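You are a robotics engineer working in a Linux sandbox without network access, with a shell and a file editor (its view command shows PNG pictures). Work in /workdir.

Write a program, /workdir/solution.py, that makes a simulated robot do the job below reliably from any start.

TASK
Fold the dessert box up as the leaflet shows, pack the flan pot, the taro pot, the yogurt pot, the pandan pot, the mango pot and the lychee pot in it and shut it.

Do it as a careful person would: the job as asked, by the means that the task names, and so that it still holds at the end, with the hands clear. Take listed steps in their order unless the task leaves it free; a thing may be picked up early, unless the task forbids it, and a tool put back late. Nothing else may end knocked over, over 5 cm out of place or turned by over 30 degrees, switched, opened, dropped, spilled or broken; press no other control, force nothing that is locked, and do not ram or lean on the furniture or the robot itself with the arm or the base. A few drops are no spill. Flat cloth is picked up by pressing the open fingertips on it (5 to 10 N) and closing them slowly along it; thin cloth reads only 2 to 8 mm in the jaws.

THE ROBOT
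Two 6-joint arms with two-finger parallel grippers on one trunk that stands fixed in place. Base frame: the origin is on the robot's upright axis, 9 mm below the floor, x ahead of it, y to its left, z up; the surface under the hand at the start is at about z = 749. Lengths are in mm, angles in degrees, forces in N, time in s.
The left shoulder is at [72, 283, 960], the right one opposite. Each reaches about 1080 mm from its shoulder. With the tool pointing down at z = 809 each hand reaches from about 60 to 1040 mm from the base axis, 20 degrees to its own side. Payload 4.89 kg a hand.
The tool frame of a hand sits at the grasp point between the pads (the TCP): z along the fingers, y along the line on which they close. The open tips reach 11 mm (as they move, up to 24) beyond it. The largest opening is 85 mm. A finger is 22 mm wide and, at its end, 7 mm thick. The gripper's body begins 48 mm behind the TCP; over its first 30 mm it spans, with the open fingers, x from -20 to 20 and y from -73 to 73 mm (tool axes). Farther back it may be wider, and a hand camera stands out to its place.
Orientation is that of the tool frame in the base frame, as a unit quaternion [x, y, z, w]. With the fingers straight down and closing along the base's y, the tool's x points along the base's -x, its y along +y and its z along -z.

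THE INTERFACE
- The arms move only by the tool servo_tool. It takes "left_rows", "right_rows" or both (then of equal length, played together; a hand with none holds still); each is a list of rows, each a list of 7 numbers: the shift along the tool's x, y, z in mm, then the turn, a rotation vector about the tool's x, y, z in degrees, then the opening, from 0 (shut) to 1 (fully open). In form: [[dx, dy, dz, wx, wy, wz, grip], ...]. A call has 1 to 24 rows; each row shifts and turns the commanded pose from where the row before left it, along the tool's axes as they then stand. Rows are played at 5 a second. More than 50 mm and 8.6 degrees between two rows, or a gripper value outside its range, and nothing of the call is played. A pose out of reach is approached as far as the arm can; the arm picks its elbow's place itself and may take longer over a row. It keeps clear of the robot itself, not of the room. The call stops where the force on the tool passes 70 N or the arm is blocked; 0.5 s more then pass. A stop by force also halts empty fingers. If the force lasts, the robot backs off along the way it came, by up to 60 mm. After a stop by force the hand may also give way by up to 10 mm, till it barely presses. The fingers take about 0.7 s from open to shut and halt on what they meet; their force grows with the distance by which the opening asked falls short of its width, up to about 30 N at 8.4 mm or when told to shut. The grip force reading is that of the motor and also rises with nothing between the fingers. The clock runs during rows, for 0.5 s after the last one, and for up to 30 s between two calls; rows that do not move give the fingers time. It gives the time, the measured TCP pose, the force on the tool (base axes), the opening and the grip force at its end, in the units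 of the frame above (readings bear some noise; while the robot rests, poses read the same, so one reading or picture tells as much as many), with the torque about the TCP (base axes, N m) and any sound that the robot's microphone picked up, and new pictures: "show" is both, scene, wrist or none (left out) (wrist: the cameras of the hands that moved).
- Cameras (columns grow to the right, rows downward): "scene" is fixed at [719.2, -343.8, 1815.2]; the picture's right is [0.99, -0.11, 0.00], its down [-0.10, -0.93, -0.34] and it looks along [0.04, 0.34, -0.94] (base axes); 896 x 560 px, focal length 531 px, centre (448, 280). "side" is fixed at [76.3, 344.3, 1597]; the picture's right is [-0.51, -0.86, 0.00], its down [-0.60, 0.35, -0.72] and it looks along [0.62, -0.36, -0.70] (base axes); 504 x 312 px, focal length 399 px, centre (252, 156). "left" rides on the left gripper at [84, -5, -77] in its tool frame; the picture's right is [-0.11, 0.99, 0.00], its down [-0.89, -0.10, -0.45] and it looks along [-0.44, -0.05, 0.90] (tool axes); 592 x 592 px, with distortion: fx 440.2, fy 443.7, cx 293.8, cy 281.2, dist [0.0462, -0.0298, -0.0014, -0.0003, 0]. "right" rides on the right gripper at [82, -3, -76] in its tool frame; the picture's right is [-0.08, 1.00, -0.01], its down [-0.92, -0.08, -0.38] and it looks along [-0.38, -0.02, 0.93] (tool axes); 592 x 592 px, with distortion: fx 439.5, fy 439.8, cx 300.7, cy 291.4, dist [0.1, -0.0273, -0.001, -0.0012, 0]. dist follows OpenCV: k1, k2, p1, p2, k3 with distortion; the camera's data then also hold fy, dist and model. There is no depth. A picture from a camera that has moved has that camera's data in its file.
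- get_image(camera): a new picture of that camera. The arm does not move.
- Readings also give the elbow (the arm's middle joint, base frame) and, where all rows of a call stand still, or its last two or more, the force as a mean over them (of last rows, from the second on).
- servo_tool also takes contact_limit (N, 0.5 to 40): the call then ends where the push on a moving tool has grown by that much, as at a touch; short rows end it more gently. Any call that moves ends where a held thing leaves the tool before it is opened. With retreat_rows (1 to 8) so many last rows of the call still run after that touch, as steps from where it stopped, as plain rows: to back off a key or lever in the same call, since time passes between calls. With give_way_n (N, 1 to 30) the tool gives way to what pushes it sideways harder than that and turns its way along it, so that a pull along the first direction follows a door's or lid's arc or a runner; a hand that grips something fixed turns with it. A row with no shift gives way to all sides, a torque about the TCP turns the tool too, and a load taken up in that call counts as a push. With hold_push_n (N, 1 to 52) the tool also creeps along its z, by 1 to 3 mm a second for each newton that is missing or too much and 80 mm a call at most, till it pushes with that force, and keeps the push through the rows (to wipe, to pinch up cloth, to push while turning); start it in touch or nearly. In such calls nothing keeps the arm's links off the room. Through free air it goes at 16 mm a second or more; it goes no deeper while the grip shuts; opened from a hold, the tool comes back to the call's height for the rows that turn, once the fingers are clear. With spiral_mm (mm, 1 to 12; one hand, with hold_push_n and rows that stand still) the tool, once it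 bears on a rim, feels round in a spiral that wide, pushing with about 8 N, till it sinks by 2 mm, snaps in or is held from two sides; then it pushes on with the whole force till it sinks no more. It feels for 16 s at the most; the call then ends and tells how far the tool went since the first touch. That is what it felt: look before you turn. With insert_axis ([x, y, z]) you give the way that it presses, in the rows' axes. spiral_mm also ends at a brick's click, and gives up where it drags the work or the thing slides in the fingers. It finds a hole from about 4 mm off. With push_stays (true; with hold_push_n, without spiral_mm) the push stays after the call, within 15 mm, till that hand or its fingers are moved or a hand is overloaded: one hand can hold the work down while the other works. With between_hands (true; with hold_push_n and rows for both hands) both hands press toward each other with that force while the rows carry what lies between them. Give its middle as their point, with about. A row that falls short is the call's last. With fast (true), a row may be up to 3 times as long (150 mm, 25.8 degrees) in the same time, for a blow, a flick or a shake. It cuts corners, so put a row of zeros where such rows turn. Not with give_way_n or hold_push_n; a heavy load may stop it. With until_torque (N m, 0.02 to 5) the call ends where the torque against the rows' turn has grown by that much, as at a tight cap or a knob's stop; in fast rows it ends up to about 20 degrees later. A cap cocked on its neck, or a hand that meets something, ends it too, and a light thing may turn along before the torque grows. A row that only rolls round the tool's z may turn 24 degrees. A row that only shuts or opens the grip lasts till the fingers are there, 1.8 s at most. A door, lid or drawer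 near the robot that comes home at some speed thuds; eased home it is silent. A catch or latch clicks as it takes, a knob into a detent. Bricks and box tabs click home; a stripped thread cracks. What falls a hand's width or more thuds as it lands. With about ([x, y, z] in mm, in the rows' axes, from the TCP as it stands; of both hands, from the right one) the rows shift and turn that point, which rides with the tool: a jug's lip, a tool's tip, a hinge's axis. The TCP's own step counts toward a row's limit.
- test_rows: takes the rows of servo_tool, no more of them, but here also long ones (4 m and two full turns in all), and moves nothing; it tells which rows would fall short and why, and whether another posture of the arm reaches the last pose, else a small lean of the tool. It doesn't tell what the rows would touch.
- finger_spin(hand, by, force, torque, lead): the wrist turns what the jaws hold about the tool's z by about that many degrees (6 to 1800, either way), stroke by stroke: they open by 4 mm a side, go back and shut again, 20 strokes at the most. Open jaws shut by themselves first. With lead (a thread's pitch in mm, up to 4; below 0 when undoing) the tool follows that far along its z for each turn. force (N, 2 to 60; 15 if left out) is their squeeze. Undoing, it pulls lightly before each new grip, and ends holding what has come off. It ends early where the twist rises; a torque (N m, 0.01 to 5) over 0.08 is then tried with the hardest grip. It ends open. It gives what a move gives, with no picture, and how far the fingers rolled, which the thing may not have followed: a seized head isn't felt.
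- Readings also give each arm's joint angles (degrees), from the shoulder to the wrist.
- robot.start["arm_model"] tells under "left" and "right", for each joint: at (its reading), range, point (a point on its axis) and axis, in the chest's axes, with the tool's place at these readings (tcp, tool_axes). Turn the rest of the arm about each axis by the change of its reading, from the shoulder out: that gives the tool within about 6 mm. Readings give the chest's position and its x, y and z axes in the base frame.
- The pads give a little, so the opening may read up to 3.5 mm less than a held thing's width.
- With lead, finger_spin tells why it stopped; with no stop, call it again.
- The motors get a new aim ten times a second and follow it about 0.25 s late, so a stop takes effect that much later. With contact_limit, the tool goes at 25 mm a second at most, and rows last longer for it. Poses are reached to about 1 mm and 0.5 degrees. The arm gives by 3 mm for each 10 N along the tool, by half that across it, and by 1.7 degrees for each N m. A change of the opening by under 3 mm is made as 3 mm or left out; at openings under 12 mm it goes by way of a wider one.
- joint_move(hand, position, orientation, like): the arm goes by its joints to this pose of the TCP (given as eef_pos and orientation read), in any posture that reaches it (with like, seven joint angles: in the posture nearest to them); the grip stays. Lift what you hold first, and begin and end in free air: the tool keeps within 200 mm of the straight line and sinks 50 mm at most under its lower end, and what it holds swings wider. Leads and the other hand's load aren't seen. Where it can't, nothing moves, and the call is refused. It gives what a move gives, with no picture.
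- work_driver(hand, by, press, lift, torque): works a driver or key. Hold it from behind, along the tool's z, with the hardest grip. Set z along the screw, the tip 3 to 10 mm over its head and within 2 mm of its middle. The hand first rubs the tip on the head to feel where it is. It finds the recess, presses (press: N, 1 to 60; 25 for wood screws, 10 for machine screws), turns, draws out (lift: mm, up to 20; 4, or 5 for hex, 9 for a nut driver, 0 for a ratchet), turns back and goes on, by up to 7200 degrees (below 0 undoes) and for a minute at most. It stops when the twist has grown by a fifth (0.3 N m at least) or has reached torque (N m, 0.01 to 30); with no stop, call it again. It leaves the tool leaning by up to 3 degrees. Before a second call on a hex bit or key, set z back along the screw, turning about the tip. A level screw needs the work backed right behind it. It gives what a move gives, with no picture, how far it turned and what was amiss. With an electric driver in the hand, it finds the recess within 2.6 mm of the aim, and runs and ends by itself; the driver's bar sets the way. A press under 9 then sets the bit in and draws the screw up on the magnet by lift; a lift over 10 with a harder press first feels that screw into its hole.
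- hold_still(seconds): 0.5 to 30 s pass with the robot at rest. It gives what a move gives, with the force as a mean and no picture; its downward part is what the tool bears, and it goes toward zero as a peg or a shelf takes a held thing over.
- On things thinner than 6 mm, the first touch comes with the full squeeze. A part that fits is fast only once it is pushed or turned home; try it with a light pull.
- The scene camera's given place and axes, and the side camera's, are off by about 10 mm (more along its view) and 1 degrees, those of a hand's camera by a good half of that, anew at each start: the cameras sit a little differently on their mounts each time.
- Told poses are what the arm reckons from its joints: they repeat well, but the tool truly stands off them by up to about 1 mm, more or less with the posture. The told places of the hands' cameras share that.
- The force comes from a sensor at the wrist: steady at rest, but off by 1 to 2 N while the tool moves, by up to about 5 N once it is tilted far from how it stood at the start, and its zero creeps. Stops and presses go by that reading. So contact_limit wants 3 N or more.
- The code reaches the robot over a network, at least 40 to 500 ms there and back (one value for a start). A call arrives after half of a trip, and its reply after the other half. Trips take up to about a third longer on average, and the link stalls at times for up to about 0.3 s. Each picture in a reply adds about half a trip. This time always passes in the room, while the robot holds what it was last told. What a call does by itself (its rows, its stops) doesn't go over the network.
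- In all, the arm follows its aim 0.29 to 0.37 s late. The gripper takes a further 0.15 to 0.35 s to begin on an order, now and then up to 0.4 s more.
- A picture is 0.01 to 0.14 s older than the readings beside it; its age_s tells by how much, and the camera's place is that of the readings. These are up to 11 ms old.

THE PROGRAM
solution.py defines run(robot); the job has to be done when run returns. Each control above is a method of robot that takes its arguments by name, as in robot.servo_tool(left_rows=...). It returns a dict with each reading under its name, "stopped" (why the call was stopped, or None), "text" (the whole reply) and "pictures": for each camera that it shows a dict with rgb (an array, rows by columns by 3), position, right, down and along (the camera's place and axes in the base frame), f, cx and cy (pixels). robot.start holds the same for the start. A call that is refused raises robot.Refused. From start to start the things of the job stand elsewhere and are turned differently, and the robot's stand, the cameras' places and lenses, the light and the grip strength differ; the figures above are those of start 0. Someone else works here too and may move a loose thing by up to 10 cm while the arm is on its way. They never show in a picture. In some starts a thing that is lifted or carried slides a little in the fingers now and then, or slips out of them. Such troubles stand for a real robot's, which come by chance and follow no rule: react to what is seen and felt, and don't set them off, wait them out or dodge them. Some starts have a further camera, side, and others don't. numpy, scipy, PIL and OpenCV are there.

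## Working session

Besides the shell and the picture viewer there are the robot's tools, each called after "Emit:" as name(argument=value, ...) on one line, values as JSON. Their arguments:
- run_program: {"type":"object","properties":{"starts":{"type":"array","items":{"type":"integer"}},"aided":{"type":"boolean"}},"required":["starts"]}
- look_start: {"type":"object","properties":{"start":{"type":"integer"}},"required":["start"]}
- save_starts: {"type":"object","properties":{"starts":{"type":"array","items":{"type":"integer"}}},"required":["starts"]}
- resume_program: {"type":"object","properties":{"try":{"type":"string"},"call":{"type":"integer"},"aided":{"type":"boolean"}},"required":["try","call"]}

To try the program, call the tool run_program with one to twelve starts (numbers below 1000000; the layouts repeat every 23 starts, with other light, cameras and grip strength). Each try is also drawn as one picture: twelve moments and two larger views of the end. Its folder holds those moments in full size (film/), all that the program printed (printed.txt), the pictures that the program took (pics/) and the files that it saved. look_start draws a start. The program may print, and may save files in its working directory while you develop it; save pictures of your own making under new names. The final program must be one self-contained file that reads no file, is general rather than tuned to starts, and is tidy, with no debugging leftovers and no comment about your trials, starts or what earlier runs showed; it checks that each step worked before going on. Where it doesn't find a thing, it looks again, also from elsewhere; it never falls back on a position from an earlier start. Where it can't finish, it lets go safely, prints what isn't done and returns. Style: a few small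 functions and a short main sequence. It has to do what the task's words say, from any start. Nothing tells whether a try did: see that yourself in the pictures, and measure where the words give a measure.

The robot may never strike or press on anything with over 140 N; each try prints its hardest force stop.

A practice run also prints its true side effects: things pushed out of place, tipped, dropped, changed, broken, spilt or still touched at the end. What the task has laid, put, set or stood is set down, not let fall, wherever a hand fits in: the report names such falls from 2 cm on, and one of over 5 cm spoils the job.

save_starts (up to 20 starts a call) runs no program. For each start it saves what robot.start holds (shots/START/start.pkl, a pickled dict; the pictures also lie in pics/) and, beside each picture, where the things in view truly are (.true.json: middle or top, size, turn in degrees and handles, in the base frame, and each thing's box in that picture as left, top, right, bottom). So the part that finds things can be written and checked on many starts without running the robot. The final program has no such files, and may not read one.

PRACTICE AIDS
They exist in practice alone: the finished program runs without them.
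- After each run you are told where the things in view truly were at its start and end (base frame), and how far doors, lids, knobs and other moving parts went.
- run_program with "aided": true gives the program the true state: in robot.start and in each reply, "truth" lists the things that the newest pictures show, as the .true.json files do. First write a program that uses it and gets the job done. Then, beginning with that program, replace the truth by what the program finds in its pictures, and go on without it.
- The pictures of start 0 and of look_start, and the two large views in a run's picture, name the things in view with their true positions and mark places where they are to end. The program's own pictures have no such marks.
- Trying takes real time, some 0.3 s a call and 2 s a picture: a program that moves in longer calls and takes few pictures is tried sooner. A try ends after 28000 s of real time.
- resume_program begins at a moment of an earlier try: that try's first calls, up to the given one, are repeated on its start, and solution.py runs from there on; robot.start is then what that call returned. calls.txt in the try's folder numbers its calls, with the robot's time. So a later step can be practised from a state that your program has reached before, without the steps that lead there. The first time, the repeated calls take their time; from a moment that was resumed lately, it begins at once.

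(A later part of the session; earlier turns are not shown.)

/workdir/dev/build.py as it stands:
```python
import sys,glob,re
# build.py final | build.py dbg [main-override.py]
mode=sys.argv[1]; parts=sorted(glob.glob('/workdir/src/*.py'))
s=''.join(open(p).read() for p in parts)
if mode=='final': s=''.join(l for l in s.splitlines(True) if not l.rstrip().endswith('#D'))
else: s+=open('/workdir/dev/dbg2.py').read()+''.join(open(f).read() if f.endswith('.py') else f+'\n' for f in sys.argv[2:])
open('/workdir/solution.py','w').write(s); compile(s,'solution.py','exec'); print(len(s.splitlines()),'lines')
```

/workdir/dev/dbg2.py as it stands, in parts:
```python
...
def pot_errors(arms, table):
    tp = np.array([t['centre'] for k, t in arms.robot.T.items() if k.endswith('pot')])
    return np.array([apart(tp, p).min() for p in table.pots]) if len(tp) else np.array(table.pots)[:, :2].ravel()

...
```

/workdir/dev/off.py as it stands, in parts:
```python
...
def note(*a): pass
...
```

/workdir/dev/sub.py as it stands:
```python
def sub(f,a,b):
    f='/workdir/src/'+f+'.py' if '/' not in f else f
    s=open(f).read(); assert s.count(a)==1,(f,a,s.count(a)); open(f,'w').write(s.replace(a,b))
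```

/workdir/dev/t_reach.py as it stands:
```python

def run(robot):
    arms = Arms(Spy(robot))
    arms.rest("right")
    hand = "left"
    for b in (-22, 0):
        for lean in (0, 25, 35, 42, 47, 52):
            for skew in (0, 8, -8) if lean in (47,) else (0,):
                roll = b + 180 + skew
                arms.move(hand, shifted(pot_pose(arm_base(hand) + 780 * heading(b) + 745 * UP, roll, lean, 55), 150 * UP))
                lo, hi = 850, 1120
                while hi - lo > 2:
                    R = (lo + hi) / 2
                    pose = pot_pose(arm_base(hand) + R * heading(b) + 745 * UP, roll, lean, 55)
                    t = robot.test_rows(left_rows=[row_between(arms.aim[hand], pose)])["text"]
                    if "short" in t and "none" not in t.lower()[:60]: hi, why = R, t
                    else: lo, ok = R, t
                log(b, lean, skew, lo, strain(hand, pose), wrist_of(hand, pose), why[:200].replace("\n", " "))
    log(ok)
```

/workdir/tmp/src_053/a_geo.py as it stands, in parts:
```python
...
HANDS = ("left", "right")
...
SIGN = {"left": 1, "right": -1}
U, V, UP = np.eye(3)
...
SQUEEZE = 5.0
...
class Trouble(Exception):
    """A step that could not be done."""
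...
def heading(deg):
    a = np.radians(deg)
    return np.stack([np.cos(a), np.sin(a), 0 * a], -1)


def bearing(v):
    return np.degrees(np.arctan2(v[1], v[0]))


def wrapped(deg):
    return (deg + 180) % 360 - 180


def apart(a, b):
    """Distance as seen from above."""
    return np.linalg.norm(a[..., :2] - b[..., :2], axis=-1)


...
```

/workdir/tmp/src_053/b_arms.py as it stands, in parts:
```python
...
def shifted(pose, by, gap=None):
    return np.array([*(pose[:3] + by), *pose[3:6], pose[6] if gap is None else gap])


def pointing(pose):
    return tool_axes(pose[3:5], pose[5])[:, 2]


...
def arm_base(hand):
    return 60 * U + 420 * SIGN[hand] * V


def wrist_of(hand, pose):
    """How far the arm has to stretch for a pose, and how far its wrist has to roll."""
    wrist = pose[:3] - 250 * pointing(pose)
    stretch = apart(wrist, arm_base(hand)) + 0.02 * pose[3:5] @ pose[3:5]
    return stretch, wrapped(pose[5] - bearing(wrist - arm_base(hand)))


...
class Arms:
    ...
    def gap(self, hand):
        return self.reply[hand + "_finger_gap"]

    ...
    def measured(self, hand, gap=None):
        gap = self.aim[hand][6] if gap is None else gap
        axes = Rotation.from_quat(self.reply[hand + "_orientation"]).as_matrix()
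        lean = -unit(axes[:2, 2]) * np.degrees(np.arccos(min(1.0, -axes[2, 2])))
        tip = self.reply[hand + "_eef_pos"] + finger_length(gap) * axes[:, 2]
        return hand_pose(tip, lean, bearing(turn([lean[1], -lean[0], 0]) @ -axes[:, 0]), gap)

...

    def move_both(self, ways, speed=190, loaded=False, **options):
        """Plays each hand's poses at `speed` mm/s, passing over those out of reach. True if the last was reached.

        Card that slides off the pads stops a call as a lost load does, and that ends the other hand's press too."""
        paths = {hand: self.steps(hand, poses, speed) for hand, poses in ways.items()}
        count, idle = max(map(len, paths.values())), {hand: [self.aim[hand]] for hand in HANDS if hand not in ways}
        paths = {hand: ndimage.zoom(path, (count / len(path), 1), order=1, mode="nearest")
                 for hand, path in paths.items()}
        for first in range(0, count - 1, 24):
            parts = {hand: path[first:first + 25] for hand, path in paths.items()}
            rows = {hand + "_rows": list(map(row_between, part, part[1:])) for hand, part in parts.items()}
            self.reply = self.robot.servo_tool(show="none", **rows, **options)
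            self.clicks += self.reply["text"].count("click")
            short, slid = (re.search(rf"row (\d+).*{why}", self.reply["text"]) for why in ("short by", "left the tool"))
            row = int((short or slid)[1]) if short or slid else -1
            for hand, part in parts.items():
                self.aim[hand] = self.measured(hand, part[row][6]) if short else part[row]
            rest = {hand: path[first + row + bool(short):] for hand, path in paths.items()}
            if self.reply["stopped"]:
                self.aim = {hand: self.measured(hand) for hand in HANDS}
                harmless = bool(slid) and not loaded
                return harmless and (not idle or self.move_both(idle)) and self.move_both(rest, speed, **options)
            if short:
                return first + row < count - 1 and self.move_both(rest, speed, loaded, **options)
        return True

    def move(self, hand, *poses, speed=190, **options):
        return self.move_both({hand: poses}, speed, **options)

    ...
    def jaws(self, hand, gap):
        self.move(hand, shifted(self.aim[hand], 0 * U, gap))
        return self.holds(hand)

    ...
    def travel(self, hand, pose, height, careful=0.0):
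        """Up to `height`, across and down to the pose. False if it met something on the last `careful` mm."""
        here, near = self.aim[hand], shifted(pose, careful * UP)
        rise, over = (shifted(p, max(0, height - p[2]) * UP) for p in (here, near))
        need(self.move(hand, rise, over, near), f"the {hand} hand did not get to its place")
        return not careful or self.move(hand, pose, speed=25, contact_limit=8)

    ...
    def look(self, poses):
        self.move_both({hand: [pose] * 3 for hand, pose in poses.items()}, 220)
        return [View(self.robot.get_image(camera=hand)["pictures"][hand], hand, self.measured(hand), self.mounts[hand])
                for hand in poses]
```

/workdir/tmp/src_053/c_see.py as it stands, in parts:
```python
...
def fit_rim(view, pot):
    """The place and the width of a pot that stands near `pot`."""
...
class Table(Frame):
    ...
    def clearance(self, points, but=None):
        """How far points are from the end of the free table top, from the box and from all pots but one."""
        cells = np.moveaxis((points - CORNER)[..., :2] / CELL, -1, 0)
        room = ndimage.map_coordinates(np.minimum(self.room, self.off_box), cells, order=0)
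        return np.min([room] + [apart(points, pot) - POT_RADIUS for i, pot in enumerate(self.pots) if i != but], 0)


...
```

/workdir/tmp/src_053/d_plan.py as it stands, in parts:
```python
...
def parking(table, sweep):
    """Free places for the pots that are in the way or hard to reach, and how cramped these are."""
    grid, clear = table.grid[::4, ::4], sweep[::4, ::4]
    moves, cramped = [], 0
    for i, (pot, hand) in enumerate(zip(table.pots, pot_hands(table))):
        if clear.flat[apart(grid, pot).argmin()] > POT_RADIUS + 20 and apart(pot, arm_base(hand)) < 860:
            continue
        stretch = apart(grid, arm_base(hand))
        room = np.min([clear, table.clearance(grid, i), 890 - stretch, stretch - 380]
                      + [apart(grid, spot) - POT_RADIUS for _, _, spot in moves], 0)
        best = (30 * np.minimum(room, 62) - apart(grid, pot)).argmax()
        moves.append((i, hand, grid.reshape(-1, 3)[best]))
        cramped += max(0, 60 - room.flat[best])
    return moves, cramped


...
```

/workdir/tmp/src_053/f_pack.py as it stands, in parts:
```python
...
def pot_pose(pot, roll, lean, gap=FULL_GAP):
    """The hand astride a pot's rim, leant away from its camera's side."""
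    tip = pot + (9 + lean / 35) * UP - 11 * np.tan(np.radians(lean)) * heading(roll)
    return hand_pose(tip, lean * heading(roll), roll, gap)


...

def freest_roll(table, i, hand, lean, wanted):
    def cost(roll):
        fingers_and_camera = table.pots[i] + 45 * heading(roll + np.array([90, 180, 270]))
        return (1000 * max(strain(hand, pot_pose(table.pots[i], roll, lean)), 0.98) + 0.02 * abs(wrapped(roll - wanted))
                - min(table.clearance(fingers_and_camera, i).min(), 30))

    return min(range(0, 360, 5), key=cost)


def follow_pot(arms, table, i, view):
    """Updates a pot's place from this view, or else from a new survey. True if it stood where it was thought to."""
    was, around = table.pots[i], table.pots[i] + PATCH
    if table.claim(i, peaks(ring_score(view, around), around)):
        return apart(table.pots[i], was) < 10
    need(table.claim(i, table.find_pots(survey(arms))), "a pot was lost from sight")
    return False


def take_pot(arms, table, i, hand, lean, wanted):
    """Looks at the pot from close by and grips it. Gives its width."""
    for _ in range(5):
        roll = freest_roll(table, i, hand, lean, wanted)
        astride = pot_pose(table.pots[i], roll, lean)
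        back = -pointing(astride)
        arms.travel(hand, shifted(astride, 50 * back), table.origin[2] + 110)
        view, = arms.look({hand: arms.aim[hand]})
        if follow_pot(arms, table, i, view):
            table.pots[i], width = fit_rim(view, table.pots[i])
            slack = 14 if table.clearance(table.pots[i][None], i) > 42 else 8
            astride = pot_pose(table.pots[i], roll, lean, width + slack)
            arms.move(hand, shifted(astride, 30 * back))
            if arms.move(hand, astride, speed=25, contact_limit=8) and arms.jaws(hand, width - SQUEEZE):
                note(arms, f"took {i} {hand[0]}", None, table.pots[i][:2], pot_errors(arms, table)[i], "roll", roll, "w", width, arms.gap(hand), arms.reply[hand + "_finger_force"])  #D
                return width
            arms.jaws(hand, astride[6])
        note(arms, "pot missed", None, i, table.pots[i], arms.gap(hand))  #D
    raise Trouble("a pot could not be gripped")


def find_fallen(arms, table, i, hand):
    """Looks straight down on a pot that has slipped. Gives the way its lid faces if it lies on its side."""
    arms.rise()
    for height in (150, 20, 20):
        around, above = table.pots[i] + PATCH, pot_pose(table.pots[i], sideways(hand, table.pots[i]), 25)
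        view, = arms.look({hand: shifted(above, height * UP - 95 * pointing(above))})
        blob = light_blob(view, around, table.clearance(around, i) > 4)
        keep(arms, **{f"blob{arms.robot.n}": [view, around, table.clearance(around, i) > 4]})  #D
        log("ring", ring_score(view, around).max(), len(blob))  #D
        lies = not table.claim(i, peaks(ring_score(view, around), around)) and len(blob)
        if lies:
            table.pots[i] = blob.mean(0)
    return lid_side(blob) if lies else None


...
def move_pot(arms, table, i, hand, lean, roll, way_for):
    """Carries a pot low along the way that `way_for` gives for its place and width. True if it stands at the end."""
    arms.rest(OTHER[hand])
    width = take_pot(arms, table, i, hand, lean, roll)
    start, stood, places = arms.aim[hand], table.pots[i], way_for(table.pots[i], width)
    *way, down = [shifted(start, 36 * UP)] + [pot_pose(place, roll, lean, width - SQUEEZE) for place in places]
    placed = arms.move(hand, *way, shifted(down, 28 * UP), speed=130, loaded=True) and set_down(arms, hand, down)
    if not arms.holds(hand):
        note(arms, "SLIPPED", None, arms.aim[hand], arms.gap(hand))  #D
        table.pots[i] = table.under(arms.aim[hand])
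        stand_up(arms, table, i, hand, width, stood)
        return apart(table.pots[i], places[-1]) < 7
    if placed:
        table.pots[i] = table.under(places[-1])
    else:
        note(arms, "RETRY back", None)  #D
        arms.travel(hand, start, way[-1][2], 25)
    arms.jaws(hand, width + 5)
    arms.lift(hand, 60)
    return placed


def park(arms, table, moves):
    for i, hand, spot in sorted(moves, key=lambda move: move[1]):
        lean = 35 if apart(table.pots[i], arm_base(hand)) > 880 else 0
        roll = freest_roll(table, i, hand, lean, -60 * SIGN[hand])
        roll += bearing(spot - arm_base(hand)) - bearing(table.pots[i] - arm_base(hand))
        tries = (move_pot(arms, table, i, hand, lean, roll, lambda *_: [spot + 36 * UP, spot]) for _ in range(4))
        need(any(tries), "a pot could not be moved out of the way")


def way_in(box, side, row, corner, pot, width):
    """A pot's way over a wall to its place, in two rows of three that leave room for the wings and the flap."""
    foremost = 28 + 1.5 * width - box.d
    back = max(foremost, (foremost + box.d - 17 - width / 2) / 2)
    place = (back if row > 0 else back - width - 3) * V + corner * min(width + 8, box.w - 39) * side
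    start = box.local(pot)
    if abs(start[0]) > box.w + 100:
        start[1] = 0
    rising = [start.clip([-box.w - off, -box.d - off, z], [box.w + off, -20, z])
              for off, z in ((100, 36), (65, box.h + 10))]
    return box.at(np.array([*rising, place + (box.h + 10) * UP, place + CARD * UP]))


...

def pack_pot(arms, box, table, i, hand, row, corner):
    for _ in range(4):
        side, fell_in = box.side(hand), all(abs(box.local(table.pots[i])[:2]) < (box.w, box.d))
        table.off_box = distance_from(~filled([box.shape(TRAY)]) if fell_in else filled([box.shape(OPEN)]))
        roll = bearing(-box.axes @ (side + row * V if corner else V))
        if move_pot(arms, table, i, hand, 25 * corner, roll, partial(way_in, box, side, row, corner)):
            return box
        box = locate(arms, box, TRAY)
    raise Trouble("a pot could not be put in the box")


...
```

```bash
cd /workdir; head -40 runs/054_start144/log.txt | cut -c1-300; echo ...; tail -4 runs/054_start144/log.txt | cut -c1-300
```

```text
   >>#3 left hand out of reach, approached as far as the arm can: row 7 (row 7: joint 6 at its end (1 is at the shoulder); short by 10.0 mm and 7.0 degrees)
   >>#4 left hand out of reach, approached as far as the arm can: row 1 (row 1: joint 6 at its end (1 is at the shoulder); short by 6.0 mm and 4.0 degrees)
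   >>#5 left hand out of reach, approached as far as the arm can: row 1 (row 1: joint 6 at its end (1 is at the shoulder); short by 6.0 mm and 4.0 degrees)
   >>#6 left hand out of reach, approached as far as the arm can: row 1 (row 1: joint 6 at its end (1 is at the shoulder); short by 6.0 mm and 4.0 degrees)
   >>#7 left hand out of reach, approached as far as the arm can: row 1 (row 1: joint 6 at its end (1 is at the shoulder); short by 6.0 mm and 4.0 degrees)
   >>#8 left hand out of reach, approached as far as the arm can: row 1 (row 1: joint 6 at its end (1 is at the shoulder); short by 6.0 mm and 4.0 degrees)
   >>#9 left hand out of reach, approached as far as the arm can: row 1 (row 1: joint 6 at its end (1 is at the shoulder); short by 6.0 mm and 4.0 degrees)
   >>#10 left hand out of reach, approached as far as the arm can: row 1 (row 1: joint 6 at its end (1 is at the shoulder); short by 6.0 mm and 4.0 degrees)
   >>#11 left hand out of reach, approached as far as the arm can: row 1 (row 1: joint 6 at its end (1 is at the shoulder); short by 6.0 mm and 4.0 degrees)
   >>#12 left hand out of reach, approached as far as the arm can: row 1 (row 1: joint 6 at its end (1 is at the shoulder); short by 7.0 mm and 4.0 degrees)
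   >>#13 left hand out of reach, approached as far as the arm can: row 1 (row 1: joint 6 at its end (1 is at the shoulder); short by 6.0 mm and 4.0 degrees)
   >>#14 left hand out of reach, approached as far as the arm can: row 1 (row 1: joint 6 at its end (1 is at the shoulder); short by 6.0 mm and 4.0 degrees)
   >>#15 left hand out of reach, approached as far as the arm can: row 1 (row 1: joint 6 at its end (1 is at the shoulder); short by 7.0 mm and 4.0 degrees)
   >>#16 left hand out of reach, approached as far as the arm can: row 1 (row 1: joint 6 at its end (1 is at the shoulder); short by 7.0 mm and 4.0 degrees)
   >>#17 left hand out of reach, approached as far as the arm can: row 1 (row 1: joint 6 at its end (1 is at the shoulder); short by 7.0 mm and 4.0 degrees)
   >>#18 left hand out of reach, approached as far as the arm can: row 1 (row 1: joint 6 at its end (1 is at the shoulder); short by 7.0 mm and 4.0 degrees)
   >>#19 left hand out of reach, approached as far as the arm can: row 1 (row 1: joint 6 at its end (1 is at the shoulder); short by 7.0 mm and 4.0 degrees)
   >>#20 left hand out of reach, approached as far as the arm can: row 1 (row 1: joint 6 at its end (1 is at the shoulder); short by 7.0 mm and 4.0 degrees)
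   >>#21 left hand out of reach, approached as far as the arm can: row 1 (row 1: joint 6 at its end (1 is at the shoulder); short by 7.0 mm and 4.0 degrees)
   >>#22 left hand out of reach, approached as far as the arm can: row 1 (row 1: joint 6 at its end (1 is at the shoulder); short by 7.0 mm and 4.0 degrees)
   >>#23 left hand out of reach, approached as far as the arm can: row 1 (row 1: joint 6 at its end (1 is at the shoulder); short by 7.0 mm and 4.0 degrees)
   >>#24 left hand out of reach, approached as far as the arm can: row 1 (row 1: joint 6 at its end (1 is at the shoulder); short by 7.0 mm and 4.0 degrees)
   >>#25 left hand out of reach, approached as far as the arm can: row 1 (row 1: joint 6 at its end (1 is at the shoulder); short by 7.0 mm and 4.0 degrees)
   >>#26 left hand out of reach, approached as far as the arm can: row 1 (row 1: joint 6 at its end (1 is at the shoulder); short by 7.0 mm and 4.0 degrees)
   >>#27 left hand out of reach, approached as far as the arm can: row 1 (row 1: joint 6 at its end (1 is at the shoulder); short by 7.0 mm and 4.0 degrees)
   >>#28 left hand out of reach, approached as far as the arm can: row 1 (row 1: joint 6 at its end (1 is at the shoulder); short by 7.0 mm and 4.0 degrees)
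   >>#29 left hand out of reach, approached as far as the arm can: row 1 (row 1: joint 6 at its end (1 is at the shoulder); short by 8.0 mm and 4.0 degrees)
   >>#30 left hand out of reach, approached as far as the arm can: row 1 (row 1: joint 6 at its end (1 is at the shoulder); short by 8.0 mm and 4.0 degrees)
   >>#31 left hand out of reach, approached as far as the arm can: row 1 (row 1: joint 6 at its end (1 is at the shoulder); short by 8.0 mm and 4.0 degrees)
   >>#32 left hand out of reach, approached as far as the arm can: row 1 (row 1: joint 6 at its end (1 is at the shoulder); short by 8.0 mm and 4.0 degrees)
   >>#33 left hand out of reach, approached as far as the arm can: row 1 (row 1: joint 6 at its end (1 is at the shoulder); short by 8.0 mm and 4.0 degrees)
   >>#34 left hand out of reach, approached as far as the arm can: row 1 (row 1: joint 6 at its end (1 is at the shoulder); short by 8.0 mm and 4.0 degrees)
   >>#35 left hand out of reach, approached as far as the arm can: row 1 (row 1: joint 6 at its end (1 is at the shoulder); short by 8.0 mm and 4.0 degrees)
   >>#36 left hand out of reach, approached as far as the arm can: row 1 (row 1: joint 6 at its end (1 is at the shoulder); short by 8.0 mm and 4.0 degrees)
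   >>#37 left hand out of reach, approached as far as the arm can: row 1 (row 1: joint 6 at its end (1 is at the shoulder); short by 8.0 mm and 4.0 degrees)
   >>#38 left hand out of reach, approached as far as the arm can: row 1 (row 1: joint 6 at its end (1 is at the shoulder); short by 8.0 mm and 4.0 degrees)
   >>#39 left hand out of reach, approached as far as the arm can: row 1 (row 1: joint 6 at its end (1 is at the shoulder); short by 8.0 mm and 4.0 degrees)
   >>#40 left hand out of reach, approached as far as the arm can: row 1 (row 1: joint 6 at its end (1 is at the shoulder); short by 8.0 mm and 4.0 degrees)
   >>#41 left hand out of reach, approached as far as the arm can: row 1 (row 1: joint 6 at its end (1 is at the shoulder); short by 8.0 mm and 4.0 degrees)
   >>#42 left hand out of reach, approached as far as the arm can: row 1 (row 1: joint 6 at its end (1 is at the shoulder); short by 8.0 mm and 4.0 degrees)
...
   >>#492 left hand out of reach, approached as far as the arm can: row 1 (row 1: joint 6 at its end (1 is at the shoulder); short by 8.0 mm and 4.0 degrees)
   >>#493 left hand out of reach, approached as far as the arm can: row 1 (row 1: joint 6 at its end (1 is at the shoulder); short by 8.0 mm and 4.0 degrees)
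   >>#494 left hand out of reach, approached as far as the arm can: row 1 (row 1: joint 6 at its end (1 is at the shoulder); short by 8.0 mm and 4.0 degrees)
   >>#495 left hand out of reach, approached as far as the arm can: row 1 (row 1: joint 6 at its end (1 is at the shoulder); short by 8.0 mm and 4.0 degrees)
```

```bash
cd /workdir && python3 - <<'E'
exec(open('dev/sub.py').read())
sub('b_arms','def move_both(self, ways, speed=190, loaded=False, **options):','def move_both(self, ways, speed=190, loaded=False, tries=15, **options):')
sub('b_arms','''            if self.reply["stopped"]:
                self.aim = {hand: self.measured(hand) for hand in HANDS}
                harmless = bool(slid) and not loaded
                return harmless and (not idle or self.move_both(idle)) and self.move_both(rest, speed, **options)
            if short:
                return first + row < count - 1 and self.move_both(rest, speed, loaded, **options)
''','''            go_on = partial(self.move_both, rest, speed, loaded, tries - 1, **options)
            if self.reply["stopped"]:
                self.aim = {hand: self.measured(hand) for hand in HANDS}
                return tries > 0 and bool(slid) and not loaded and (not idle or self.move_both(idle)) and go_on()
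            if short:
                return tries > 0 and first + row < count - 1 and go_on()
''')
sub('/workdir/dev/t_reach.py','for skew in (0, 8, -8) if lean in (47,) else (0,):','for skew in (-5, -10, -20) if lean in (47,) else (-5,):')
sub('/workdir/dev/t_reach.py','for b in (-22, 0):','for b in (-10,):')
E
python3 dev/build.py dbg dev/t_reach.py
```

```text
1286 lines
```

Emit:
run_program(starts=[144], aided=true)

```text
start 144: the program ran to its end; ended at 37 s after 74 calls; force stops 0; side effects: none; picture: runs/055_start144/film.png
truly, at the start (base frame, mm): dessert box middle [746.0, -188.0, 745.0], turned 177.0 degrees; flan pot middle [769.0, 231.0, 757.0], turned 7.0 degrees; dessert box inside top [746.0, -190.0, 747.0], turned 177.0 degrees; taro pot middle [601.0, -584.0, 757.0], turned -51.0 degrees; yogurt pot middle [764.0, -658.0, 757.0], turned -78.0 degrees; pandan pot middle [664.0, -696.0, 757.0], turned 151.0 degrees; mango pot middle [966.0, -10.0, 757.0], turned -22.0 degrees; lychee pot middle [828.0, 85.0, 757.0], turned 46.0 degrees; dessert box right lid wing middle [621.0, -391.0, 745.0], turned to 0.0 degrees (shut 90.0, open 0.0); dessert box right front ear middle [627.0, -76.0, 745.0], turned to -0.0 degrees (shut 90.0, open 0.0); dessert box lid flap middle [730.0, -490.0, 745.0], turned to 0.0 degrees (shut 90.0, open 0.0); dessert box right back ear middle [616.0, -287.0, 745.0], turned to 0.0 degrees (shut 90.0, open 0.0); dessert box right side middle [621.0, -182.0, 745.0], turned to 0.0 degrees (shut 90.0, open 0.0); dessert box lid middle [735.0, -394.0, 745.0], turned to 0.0 degrees (shut 90.0, open 0.0); dessert box inner wall middle [755.0, -25.0, 745.0], turned to -0.0 degrees (shut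 90.0, open 0.0); dessert box wall top middle [753.0, -53.0, 745.0], turned to -0.0 degrees (shut 90.0, open 0.0)
truly, at the end (base frame, mm): dessert box middle [746.0, -188.0, 745.0], turned 177.0 degrees; flan pot middle [769.0, 231.0, 757.0], turned 7.0 degrees; dessert box inside top [746.0, -190.0, 747.0], turned 177.0 degrees; taro pot middle [601.0, -584.0, 757.0], turned -51.0 degrees; yogurt pot middle [764.0, -658.0, 757.0], turned -78.0 degrees; pandan pot middle [664.0, -696.0, 757.0], turned 151.0 degrees; mango pot middle [966.0, -10.0, 757.0], turned -22.0 degrees; lychee pot middle [828.0, 85.0, 757.0], turned 46.0 degrees; dessert box right lid wing middle [621.0, -391.0, 745.0], turned to 0.0 degrees (shut 90.0, open 0.0); dessert box lid flap middle [730.0, -490.0, 745.0], turned to 0.0 degrees (shut 90.0, open 0.0); dessert box lid middle [735.0, -394.0, 745.0], turned to 0.0 degrees (shut 90.0, open 0.0); dessert box right back ear middle [616.0, -287.0, 745.0], turned to 0.0 degrees (shut 90.0, open 0.0); dessert box back wall middle [741.0, -294.0, 745.0], turned to -0.0 degrees (shut 90.0, open 0.0); dessert box inner wall middle [755.0, -25.0, 745.0], turned to -0.0 degrees (shut 90.0, open 0.0); dessert box left lid wing middle [849.0, -403.0, 745.0], turned to 0.0 degrees (shut 90.0, open 0.0); dessert box wall top middle [753.0, -53.0, 745.0], turned to -0.0 degrees (shut 90.0, open 0.0)
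truly, parts that move: dessert box right lid wing turns from 90 (shut) to 0 (open) degrees: 0 at the start, 0 to 0 on the way, 0 at the end; dessert box right front ear turns from 90 (shut) to 0 (open) degrees: -0 at the start, -0 to -0 on the way, -0 at the end; dessert box lid flap turns from 90 (shut) to 0 (open) degrees: 0 at the start, 0 to 0 on the way, 0 at the end; dessert box right back ear turns from 90 (shut) to 0 (open) degrees: 0 at the start, 0 to 0 on the way, 0 at the end; dessert box right side turns from 90 (shut) to 0 (open) degrees: 0 at the start, 0 to 0 on the way, 0 at the end; dessert box lid turns from 90 (shut) to 0 (open) degrees: 0 at the start, 0 to 0 on the way, 0 at the end; dessert box inner wall turns from 90 (shut) to 0 (open) degrees: -0 at the start, -0 to -0 on the way, -0 at the end; dessert box wall top turns from 90 (shut) to 0 (open) degrees: -0 at the start, -0 to -0 on the way, -0 at the end
```

```bash
cd /workdir && cut -c1-330 runs/055_start144/log.txt
```

```text
-10 0 -5 929.10 1.08 (np.float64(929.1015624999999), np.float64(175.0)) left hand would fall short: row 1 (row 1: joint 3 at its end (1 is at the shoulder); short by 6.0 mm and 0.0 degrees; no clear posture reaches the last pose from here; it does with the tool turned by 
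-10 25 -5 1026.13 1.08 (np.float64(938.5316072124859), np.float64(174.45790653163522)) left hand would fall short: row 1 (row 1: joint 3 at its end (1 is at the shoulder); short by 4.0 mm and 0.0 degrees; no clear posture reaches the last pose from here)
-10 35 -5 1053.55 1.08 (np.float64(942.9553525862478), np.float64(174.2622210154807)) left hand would fall short: row 1 (row 1: joint 3 at its end (1 is at the shoulder); short by 4.0 mm and 0.0 degrees; no clear posture reaches the last pose from here)
-10 42 -5 1066.21 1.07 (np.float64(944.8150343579772), np.float64(174.13590744171046)) left hand would fall short: row 1 (row 1: joint 3 at its end (1 is at the shoulder); short by 4.0 mm and 0.0 degrees; no clear posture reaches the last pose from here)
-10 47 -5 1072.54 1.07 (np.float64(946.4507186418174), np.float64(174.0533155522407)) left hand would fall short: row 1 (row 1: joint 3 at its end (1 is at the shoulder); short by 4.0 mm and 0.0 degrees; no clear posture reaches the last pose from here)
-10 47 -10 1071.48 1.05 (np.float64(948.7629488091513), np.float64(168.11840463425057)) left hand would fall short: row 1 (row 1: joint 3 at its end (1 is at the shoulder); short by 4.0 mm and 0.0 degrees; no clear posture reaches the last pose from here)
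-10 47 -20 1065.16 1.06 (np.float64(951.5514488540466), np.float64(156.3034699772635)) left hand would fall short: row 1 (row 1: joint 3 at its end (1 is at the shoulder); short by 3.0 mm and 0.0 degrees; no clear posture reaches the last pose from here)
-10 52 -5 1075.70 1.07 (np.float64(948.7526201401975), np.float64(173.97895100765186)) left hand would fall short: row 1 (row 1: joint 3 at its end (1 is at the shoulder); short by 4.0 mm and 0.0 degrees; no clear posture reaches the last pose from here)
every row is in reach
```

```bash
cd /workdir && python3 - <<'E'
exec(open('dev/sub.py').read())
s=open('src/f_pack.py').read()
def between(a,b): return s[s.index(a):s.index(b)]
sub('f_pack',between('def freest_roll','def follow_pot'),'''def freest_roll(table, i, hand, lean, wanted):
    def cost(roll):
        stretch, _ = wrist_of(hand, pot_pose(table.pots[i], roll, lean))
        fingers_and_camera = table.pots[i] + 45 * heading(roll + np.array([90, 180, 270]))
        return (max(0, stretch - 880, 2.5 * (378 - stretch)) + 0.02 * abs(wrapped(roll - wanted))
                - min(table.clearance(fingers_and_camera, i).min(), 30))

    return min(bearing(table.pots[i] - arm_base(hand)) + SIGN[hand] * np.arange(-155, 171, 5), key=cost)


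''')
sub('f_pack',between('def take_pot','def find_fallen'),'''def take_pot(arms, table, i, hand, lean, wanted):
    """Looks at the pot from close by and grips it. Gives its width; None if it stands elsewhere or was missed."""
    roll = freest_roll(table, i, hand, lean, wanted)
    astride = pot_pose(table.pots[i], roll, lean)
    back = -pointing(astride)
    arms.travel(hand, shifted(astride, 50 * back), table.origin[2] + 110)
    view, = arms.look({hand: arms.aim[hand]})
    if follow_pot(arms, table, i, view):
        table.pots[i], width = fit_rim(view, table.pots[i])
        slack = 14 if table.clearance(table.pots[i][None], i) > 42 else 8
        astride = pot_pose(table.pots[i], roll, lean, width + slack)
        arms.move(hand, shifted(astride, 30 * back))
        if arms.move(hand, astride, speed=25, contact_limit=8) and arms.jaws(hand, width - SQUEEZE):
            note(arms, f"took {i} {hand[0]}", None, table.pots[i][:2], pot_errors(arms, table)[i], "roll", roll, "lean", lean, "w", width, arms.gap(hand), arms.reply[hand + "_finger_force"])  #D
            return width
        arms.jaws(hand, astride[6])
    note(arms, "pot missed", None, i, table.pots[i], arms.gap(hand))  #D
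    return None


''')
sub('f_pack','''    width = take_pot(arms, table, i, hand, lean, roll)
''','''    width = take_pot(arms, table, i, hand, lean, roll)
    if width is None:
        return False
''')
sub('f_pack',between('def park','def way_in'),'''def park(arms, table, i, hand, spot):
    """Moves a pot to a free spot. For a far one the hand leans back toward its base."""
    for _ in range(7):
        lean = np.interp(apart(table.pots[i], arm_base(hand)), [880, 1010, 1045], [35, 35, 48], left=0)
        roll = freest_roll(table, i, hand, lean, -60 * SIGN[hand])
        roll += bearing(spot - arm_base(hand)) - bearing(table.pots[i] - arm_base(hand))
        if move_pot(arms, table, i, hand, lean, roll, lambda *_: [spot + 36 * UP, spot]):
            return
    raise Trouble("a pot could not be moved to a handy place")


''')
sub('f_pack','''def pack_pot(arms, box, table, i, hand, row, corner):
    for _ in range(4):
''','''def pack_pot(arms, box, table, i, hand, row, corner):
    stood = table.pots[i]
    for _ in range(7):
''')
sub('f_pack','''        roll = bearing(-box.axes @ (side + row * V if corner else V))
''','''        if apart(table.pots[i], arm_base(hand)) > 900:
            park(arms, table, i, hand, stood)
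        roll = bearing(-box.axes @ (side + row * V if corner else V))
''')
sub('d_plan','    return moves, cramped\n','    return sorted(moves, key=lambda move: move[1]), cramped\n')
sub('g_main','        park(arms, table, moves)\n','        for pot, hand, spot in moves:\n            park(arms, table, pot, hand, spot)\n')
E
python3 dev/build.py dbg; ls runs/053_start146/pics/*.png | sort -V | tail -16; cat dev/mont.py; cat dev/t_drop.py
```

```text
1275 lines
runs/053_start146/pics/282_right.png
runs/053_start146/pics/286_left.png
runs/053_start146/pics/299_right.png
runs/053_start146/pics/310_right.png
runs/053_start146/pics/320_right.png
runs/053_start146/pics/332_left.png
runs/053_start146/pics/343_left.png
runs/053_start146/pics/353_left.png
runs/053_start146/pics/354_right.png
runs/053_start146/pics/356_left.png
runs/053_start146/pics/357_right.png
runs/053_start146/pics/384_left.png
runs/053_start146/pics/385_right.png
runs/053_start146/pics/387_left.png
runs/053_start146/pics/388_right.png
runs/053_start146/pics/391_right.png
import sys, cv2, numpy as np, os
# mont.py out cols width files...
out, cols, w = sys.argv[1], int(sys.argv[2]), int(sys.argv[3])
ims=[]
for f in sys.argv[4:]:
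    crop=None
    if ':' in f: f,c=f.split(':'); crop=list(map(int,c.split(',')))
    im=cv2.imread(f)
    if crop: im=im[crop[1]:crop[3],crop[0]:crop[2]]
    s=w/im.shape[1]
    im=cv2.resize(im,None,fx=s,fy=s,interpolation=cv2.INTER_AREA if s<1 else cv2.INTER_CUBIC)
    im=cv2.resize(im,(w,im.shape[0]))
    cv2.putText(im,os.path.basename(f)[:-4],(3,14),0,0.5,(0,0,255),1)
    ims.append(im)
rows=[]
for i in range(0,len(ims),cols):
    r=ims[i:i+cols]; h=max(x.shape[0] for x in r)
    r=[np.pad(x,((0,h-x.shape[0]),(0,0),(0,0))) for x in r]+[np.zeros((h,w,3),np.uint8)]*(cols-len(r))
    rows.append(np.hstack(r))
cv2.imwrite(out,np.vstack(rows))

# harness: lets chosen pots go over the box
ang = lambda *a: None
DROP = {'n': 0, 'armed': None, 'rng': None}
_pack_pot = pack_pot
def pack_pot(arms, box, table, i, *a):
    if DROP['rng'] is None:
        DROP['rng'] = np.random.default_rng(int(box.w * 1000)); DROP['which'] = DROP['rng'].permutation(6)[:4]
    DROP['armed'] = box if DROP['n'] in DROP['which'] else None; DROP['n'] += 1
    return _pack_pot(arms, box, table, i, *a)
_move = Arms.move
def dropping(self, hand, *poses, speed=190, **o):
    box = DROP['armed']
    if not (box and o.get('loaded') and speed == 130): return _move(self, hand, *poses, speed=speed, **o)
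    DROP['armed'] = None
    path = self.steps(hand, poses, speed)
    over = [k for k, p in enumerate(path) if all(abs(box.local(p[:3])[:2]) < (box.w - 5, box.d - 5))]
    k = DROP['rng'].choice(over)
    _move(self, hand, *path[1:k], *[shifted(p, 0 * U, p[6] + 8) for p in path[k:k + 2]], speed=speed * 1.1)
    _move(self, hand, shifted(self.aim[hand], 10 * UP, path[-1][6]))
    self.robot.get_image(camera='scene'); self.robot.get_image(camera=hand)
    log('DROPPED', DROP['n'], box.local(path[k][:3]), *[f"{n[:4]}{box.local(np.array(t['centre']))}/{t['tilt']}" for n, t in self.robot.T.items() if n.endswith('pot') and apart(np.array(t['centre']), box.origin) < 200])
    return False
Arms.move = dropping
```

```bash
cd /workdir && p=runs/053_start146/pics && python3 dev/mont.py tmp/m.png 3 430 $p/353_left.png:100,60,500,460 $p/354_right.png:100,60,500,460 $p/391_right.png
```

```text
(no output)
```

View /workdir/tmp/m.png

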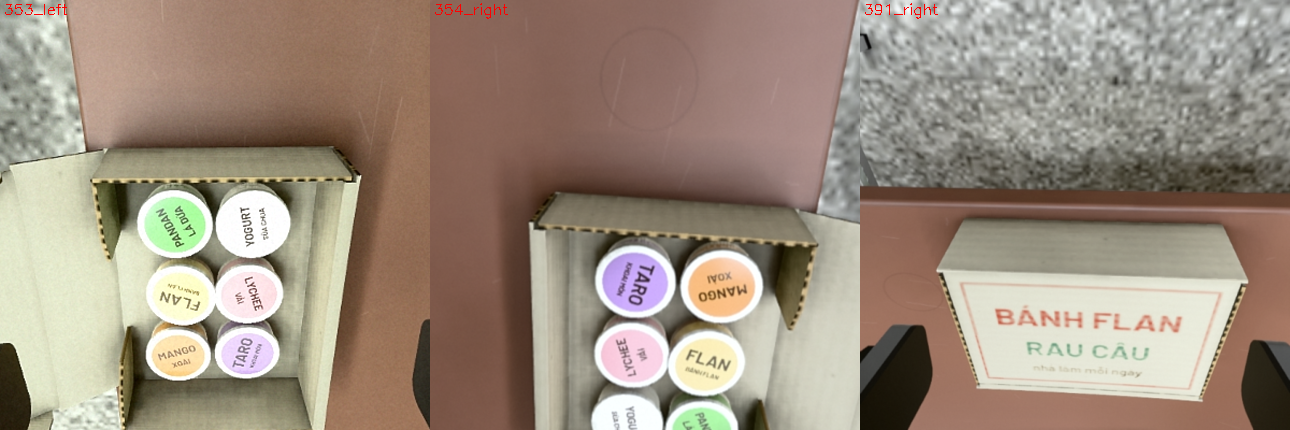

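Emit:
run_program(starts=[144,150,151,152,153,154,155,156,157,158,159,160])

```text
start 144: the program ran to its end; ended at 984 s after 396 calls; force stops 0; side effects: none; picture: runs/056_start144/film.png
truly, at the start (base frame, mm): dessert box middle [746.0, -188.0, 745.0], turned 177.0 degrees; flan pot middle [769.0, 231.0, 757.0], turned 7.0 degrees; dessert box inside top [746.0, -190.0, 747.0], turned 177.0 degrees; taro pot middle [601.0, -584.0, 757.0], turned -51.0 degrees; yogurt pot middle [764.0, -658.0, 757.0], turned -78.0 degrees; pandan pot middle [664.0, -696.0, 757.0], turned 151.0 degrees; mango pot middle [966.0, -10.0, 757.0], turned -22.0 degrees; lychee pot middle [828.0, 85.0, 757.0], turned 46.0 degrees; dessert box right lid wing middle [621.0, -391.0, 745.0], turned to 0.0 degrees (shut 90.0, open 0.0); dessert box right front ear middle [627.0, -76.0, 745.0], turned to -0.0 degrees (shut 90.0, open 0.0); dessert box lid flap middle [730.0, -490.0, 745.0], turned to 0.0 degrees (shut 90.0, open 0.0); dessert box right back ear middle [616.0, -287.0, 745.0], turned to 0.0 degrees (shut 90.0, open 0.0); dessert box right side middle [621.0, -182.0, 745.0], turned to 0.0 degrees (shut 90.0, open 0.0); dessert box lid middle [735.0, -394.0, 745.0], turned to 0.0 degrees (shut 90.0, open 0.0); dessert box inner wall middle [755.0, -25.0, 745.0], turned to -0.0 degrees (shut 90.0, open 0.0); dessert box wall top middle [753.0, -53.0, 745.0], turned to -0.0 degrees (shut 90.0, open 0.0)
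truly, at the end (base frame, mm): dessert box middle [728.0, -82.0, 745.0], turned 76.0 degrees; flan pot middle [764.0, -34.0, 760.0], turned 66.0 degrees; dessert box inside top [726.0, -82.0, 747.0], turned 76.0 degrees; taro pot middle [695.0, -76.0, 760.0], turned -52.0 degrees; yogurt pot middle [734.0, -144.0, 760.0], turned -78.0 degrees; pandan pot middle [680.0, -133.0, 760.0], turned 152.0 degrees; mango pot middle [712.0, -20.0, 760.0], turned 16.0 degrees; lychee pot middle [749.0, -89.0, 760.0], turned 37.0 degrees; dessert box left side middle [705.0, -179.0, 771.0], turned to 90.4 degrees (shut 90.0, open 0.0); dessert box left lid wing middle [702.0, -173.0, 779.0], turned to 92.3 degrees (shut 90.0, open 0.0); dessert box left back ear middle [637.0, -132.0, 771.0], turned to 89.5 degrees (shut 90.0, open 0.0); dessert box left front ear middle [786.0, -167.0, 771.0], turned to 89.6 degrees (shut 90.0, open 0.0)
truly, parts that move: dessert box right lid wing turns from 90 (shut) to 0 (open) degrees: 0 at the start, 0 to 159.6 on the way, 92.7 at the end; dessert box right front ear turns from 90 (shut) to 0 (open) degrees: -0 at the start, -77.3 to 172 on the way, 89.6 at the end; dessert box lid flap turns from 90 (shut) to 0 (open) degrees: 0 at the start, -0.5 to 109.2 on the way, 88.1 at the end; dessert box right back ear turns from 90 (shut) to 0 (open) degrees: 0 at the start, -77.4 to 172 on the way, 89.5 at the end; dessert box right side turns from 90 (shut) to 0 (open) degrees: 0 at the start, 0 to 160.6 on the way, 90.5 at the end; dessert box lid turns from 90 (shut) to 0 (open) degrees: 0 at the start, -0.4 to 91.5 on the way, 91.5 at the end; dessert box inner wall turns from 90 (shut) to 0 (open) degrees: -0 at the start, -0 to 103.6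 on the way, 91.1 at the end; dessert box wall top turns from 90 (shut) to 0 (open) degrees: -0 at the start, -0 to 98.1 on the way, 88.1 at the end

start 150: the program ran to its end; ended at 838 s after 365 calls; force stops 0; side effects: none; picture: runs/056_start150/film.png
truly, at the start (base frame, mm): dessert box middle [760.0, 3.0, 743.0], turned -151.0 degrees; flan pot middle [766.0, 347.0, 754.0], turned -74.0 degrees; dessert box inside top [760.0, 2.0, 744.0], turned -151.0 degrees; taro pot middle [904.0, -407.0, 754.0], turned -57.0 degrees; yogurt pot middle [703.0, -388.0, 754.0], turned 38.0 degrees; pandan pot middle [647.0, 279.0, 754.0], turned -15.0 degrees; mango pot middle [980.0, 210.0, 754.0], turned -3.0 degrees; lychee pot middle [1027.0, -334.0, 754.0], turned 140.0 degrees; dessert box right lid wing middle [753.0, -226.0, 743.0], turned to 0.0 degrees (shut 90.0, open 0.0); dessert box right back ear middle [696.0, -145.0, 743.0], turned to 0.0 degrees (shut 90.0, open 0.0); dessert box lid middle [853.0, -168.0, 743.0], turned to 0.0 degrees (shut 90.0, open 0.0); dessert box inner wall middle [684.0, 140.0, 743.0], turned to -0.0 degrees (shut 90.0, open 0.0); dessert box lid flap middle [897.0, -247.0, 743.0], turned to 0.0 degrees (shut 90.0, open 0.0); dessert box wall top middle [698.0, 116.0, 743.0], turned to -0.0 degrees (shut 90.0, open 0.0); dessert box front wall middle [711.0, 91.0, 743.0], turned to -0.0 degrees (shut 90.0, open 0.0); dessert box back wall middle [808.0, -85.0, 743.0], turned to -0.0 degrees (shut 90.0, open 0.0)
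truly, at the end (base frame, mm): dessert box middle [692.0, -64.0, 743.0], turned 97.0 degrees; flan pot middle [707.0, -6.0, 757.0], turned -77.0 degrees; dessert box inside top [690.0, -64.0, 744.0], turned 97.0 degrees; taro pot middle [666.0, -122.0, 757.0], turned -91.0 degrees; yogurt pot middle [721.0, -117.0, 757.0], turned 24.0 degrees; pandan pot middle [713.0, -61.0, 757.0], turned -11.0 degrees; mango pot middle [655.0, -13.0, 757.0], turned 41.0 degrees; lychee pot middle [662.0, -67.0, 757.0], turned 137.0 degrees; dessert box left back ear middle [629.0, -146.0, 768.0], turned to 89.5 degrees (shut 90.0, open 0.0); dessert box left lid wing middle [699.0, -161.0, 775.0], turned to 91.1 degrees (shut 90.0, open 0.0); dessert box left side middle [704.0, -165.0, 768.0], turned to 90.5 degrees (shut 90.0, open 0.0)
truly, parts that move: dessert box right lid wing turns from 90 (shut) to 0 (open) degrees: 0 at the start, 0 to 157.6 on the way, 91.1 at the end; dessert box right back ear turns from 90 (shut) to 0 (open) degrees: 0 at the start, -77.8 to 172 on the way, 89.5 at the end; dessert box lid turns from 90 (shut) to 0 (open) degrees: 0 at the start, -0.3 to 92 on the way, 92 at the end; dessert box inner wall turns from 90 (shut) to 0 (open) degrees: -0 at the start, -0 to 108.8 on the way, 91.2 at the end; dessert box lid flap turns from 90 (shut) to 0 (open) degrees: 0 at the start, -0.7 to 106.1 on the way, 87.6 at the end; dessert box wall top turns from 90 (shut) to 0 (open) degrees: -0 at the start, -0 to 98.3 on the way, 88 at the end; dessert box front wall turns from 90 (shut) to 0 (open) degrees: -0 at the start, -0.4 to 90.6 on the way, 89.4 at the end; dessert box back wall turns from 90 (shut) to 0 (open) degrees: -0 at the start, -0.3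 to 90.5 on the way, 87.4 at the end

start 151: the program ran to its end; ended at 953 s after 400 calls; force stops 0; side effects: none; picture: runs/056_start151/film.png
truly, at the start (base frame, mm): dessert box middle [761.0, -253.0, 746.0], turned 144.0 degrees; flan pot middle [926.0, 147.0, 757.0], turned -33.0 degrees; dessert box inside top [759.0, -255.0, 748.0], turned 144.0 degrees; taro pot middle [666.0, 112.0, 757.0], turned -139.0 degrees; yogurt pot middle [868.0, -566.0, 757.0], turned 39.0 degrees; pandan pot middle [528.0, -619.0, 757.0], turned -15.0 degrees; mango pot middle [783.0, -665.0, 757.0], turned -50.0 degrees; lychee pot middle [820.0, 44.0, 757.0], turned -126.0 degrees; dessert box right front ear middle [722.0, -96.0, 746.0], turned to -0.0 degrees (shut 90.0, open 0.0); dessert box right lid wing middle [548.0, -352.0, 746.0], turned to 0.0 degrees (shut 90.0, open 0.0); dessert box lid middle [641.0, -416.0, 746.0], turned to 0.0 degrees (shut 90.0, open 0.0); dessert box lid flap middle [586.0, -492.0, 746.0], turned to -0.0 degrees (shut 90.0, open 0.0); dessert box right side middle [660.0, -180.0, 746.0], turned to 0.0 degrees (shut 90.0, open 0.0); dessert box back wall middle [699.0, -337.0, 746.0], turned to -0.0 degrees (shut 90.0, open 0.0); dessert box right back ear middle [600.0, -263.0, 746.0], turned to 0.0 degrees (shut 90.0, open 0.0); dessert box left lid wing middle [731.0, -485.0, 746.0], turned to 0.0 degrees (shut 90.0, open 0.0)
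truly, at the end (base frame, mm): dessert box middle [663.0, -149.0, 746.0], turned 80.0 degrees; flan pot middle [641.0, -87.0, 760.0], turned 1.0 degrees; dessert box inside top [661.0, -148.0, 748.0], turned 80.0 degrees; taro pot middle [697.0, -97.0, 760.0], turned -134.0 degrees; yogurt pot middle [618.0, -198.0, 760.0], turned 14.0 degrees; pandan pot middle [632.0, -144.0, 760.0], turned 158.0 degrees; mango pot middle [674.0, -209.0, 760.0], turned -51.0 degrees; lychee pot middle [686.0, -153.0, 760.0], turned -125.0 degrees; dessert box left side middle [646.0, -245.0, 772.0], turned to 90.5 degrees (shut 90.0, open 0.0); dessert box left lid wing middle [643.0, -239.0, 777.0], turned to 93.2 degrees (shut 90.0, open 0.0); dessert box left back ear middle [577.0, -204.0, 771.0], turned to 89.5 degrees (shut 90.0, open 0.0); dessert box left front ear middle [725.0, -229.0, 771.0], turned to 89.6 degrees (shut 90.0, open 0.0); dessert box lid middle [656.0, -147.0, 796.0], turned to 92.9 degrees (shut 90.0, open 0.0); dessert box back wall middle [585.0, -135.0, 772.0], turned to 87.5 degrees (shut 90.0, open 0.0); dessert box wall top middle [737.0, -162.0, 797.0], turned to 88.1 degrees (shut 90.0, open 0.0); dessert box lid flap middle [729.0, -160.0, 775.0], turned to 86.9 degrees (shut 90.0, open 0.0)
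truly, parts that move: dessert box right front ear turns from 90 (shut) to 0 (open) degrees: -0 at the start, -73.8 to 172 on the way, 89.6 at the end; dessert box right lid wing turns from 90 (shut) to 0 (open) degrees: 0 at the start, 0 to 159.3 on the way, 92.5 at the end; dessert box lid turns from 90 (shut) to 0 (open) degrees: 0 at the start, -0.5 to 92.9 on the way, 92.9 at the end; dessert box lid flap turns from 90 (shut) to 0 (open) degrees: -0 at the start, -1.1 to 106.7 on the way, 86.9 at the end; dessert box right side turns from 90 (shut) to 0 (open) degrees: 0 at the start, 0 to 159.4 on the way, 90.6 at the end; dessert box back wall turns from 90 (shut) to 0 (open) degrees: -0 at the start, -0.1 to 90.5 on the way, 87.5 at the end; dessert box right back ear turns from 90 (shut) to 0 (open) degrees: 0 at the start, -74 to 172 on the way, 89.5 at the end; dessert box left lid wing turns from 90 (shut) to 0 (open) degrees: 0 at the start, 0 to 160.2 on the way, 93.2 at the end

start 152: the program ran to its end; ended at 912 s after 405 calls; force stops 0; side effects: none; picture: runs/056_start152/film.png
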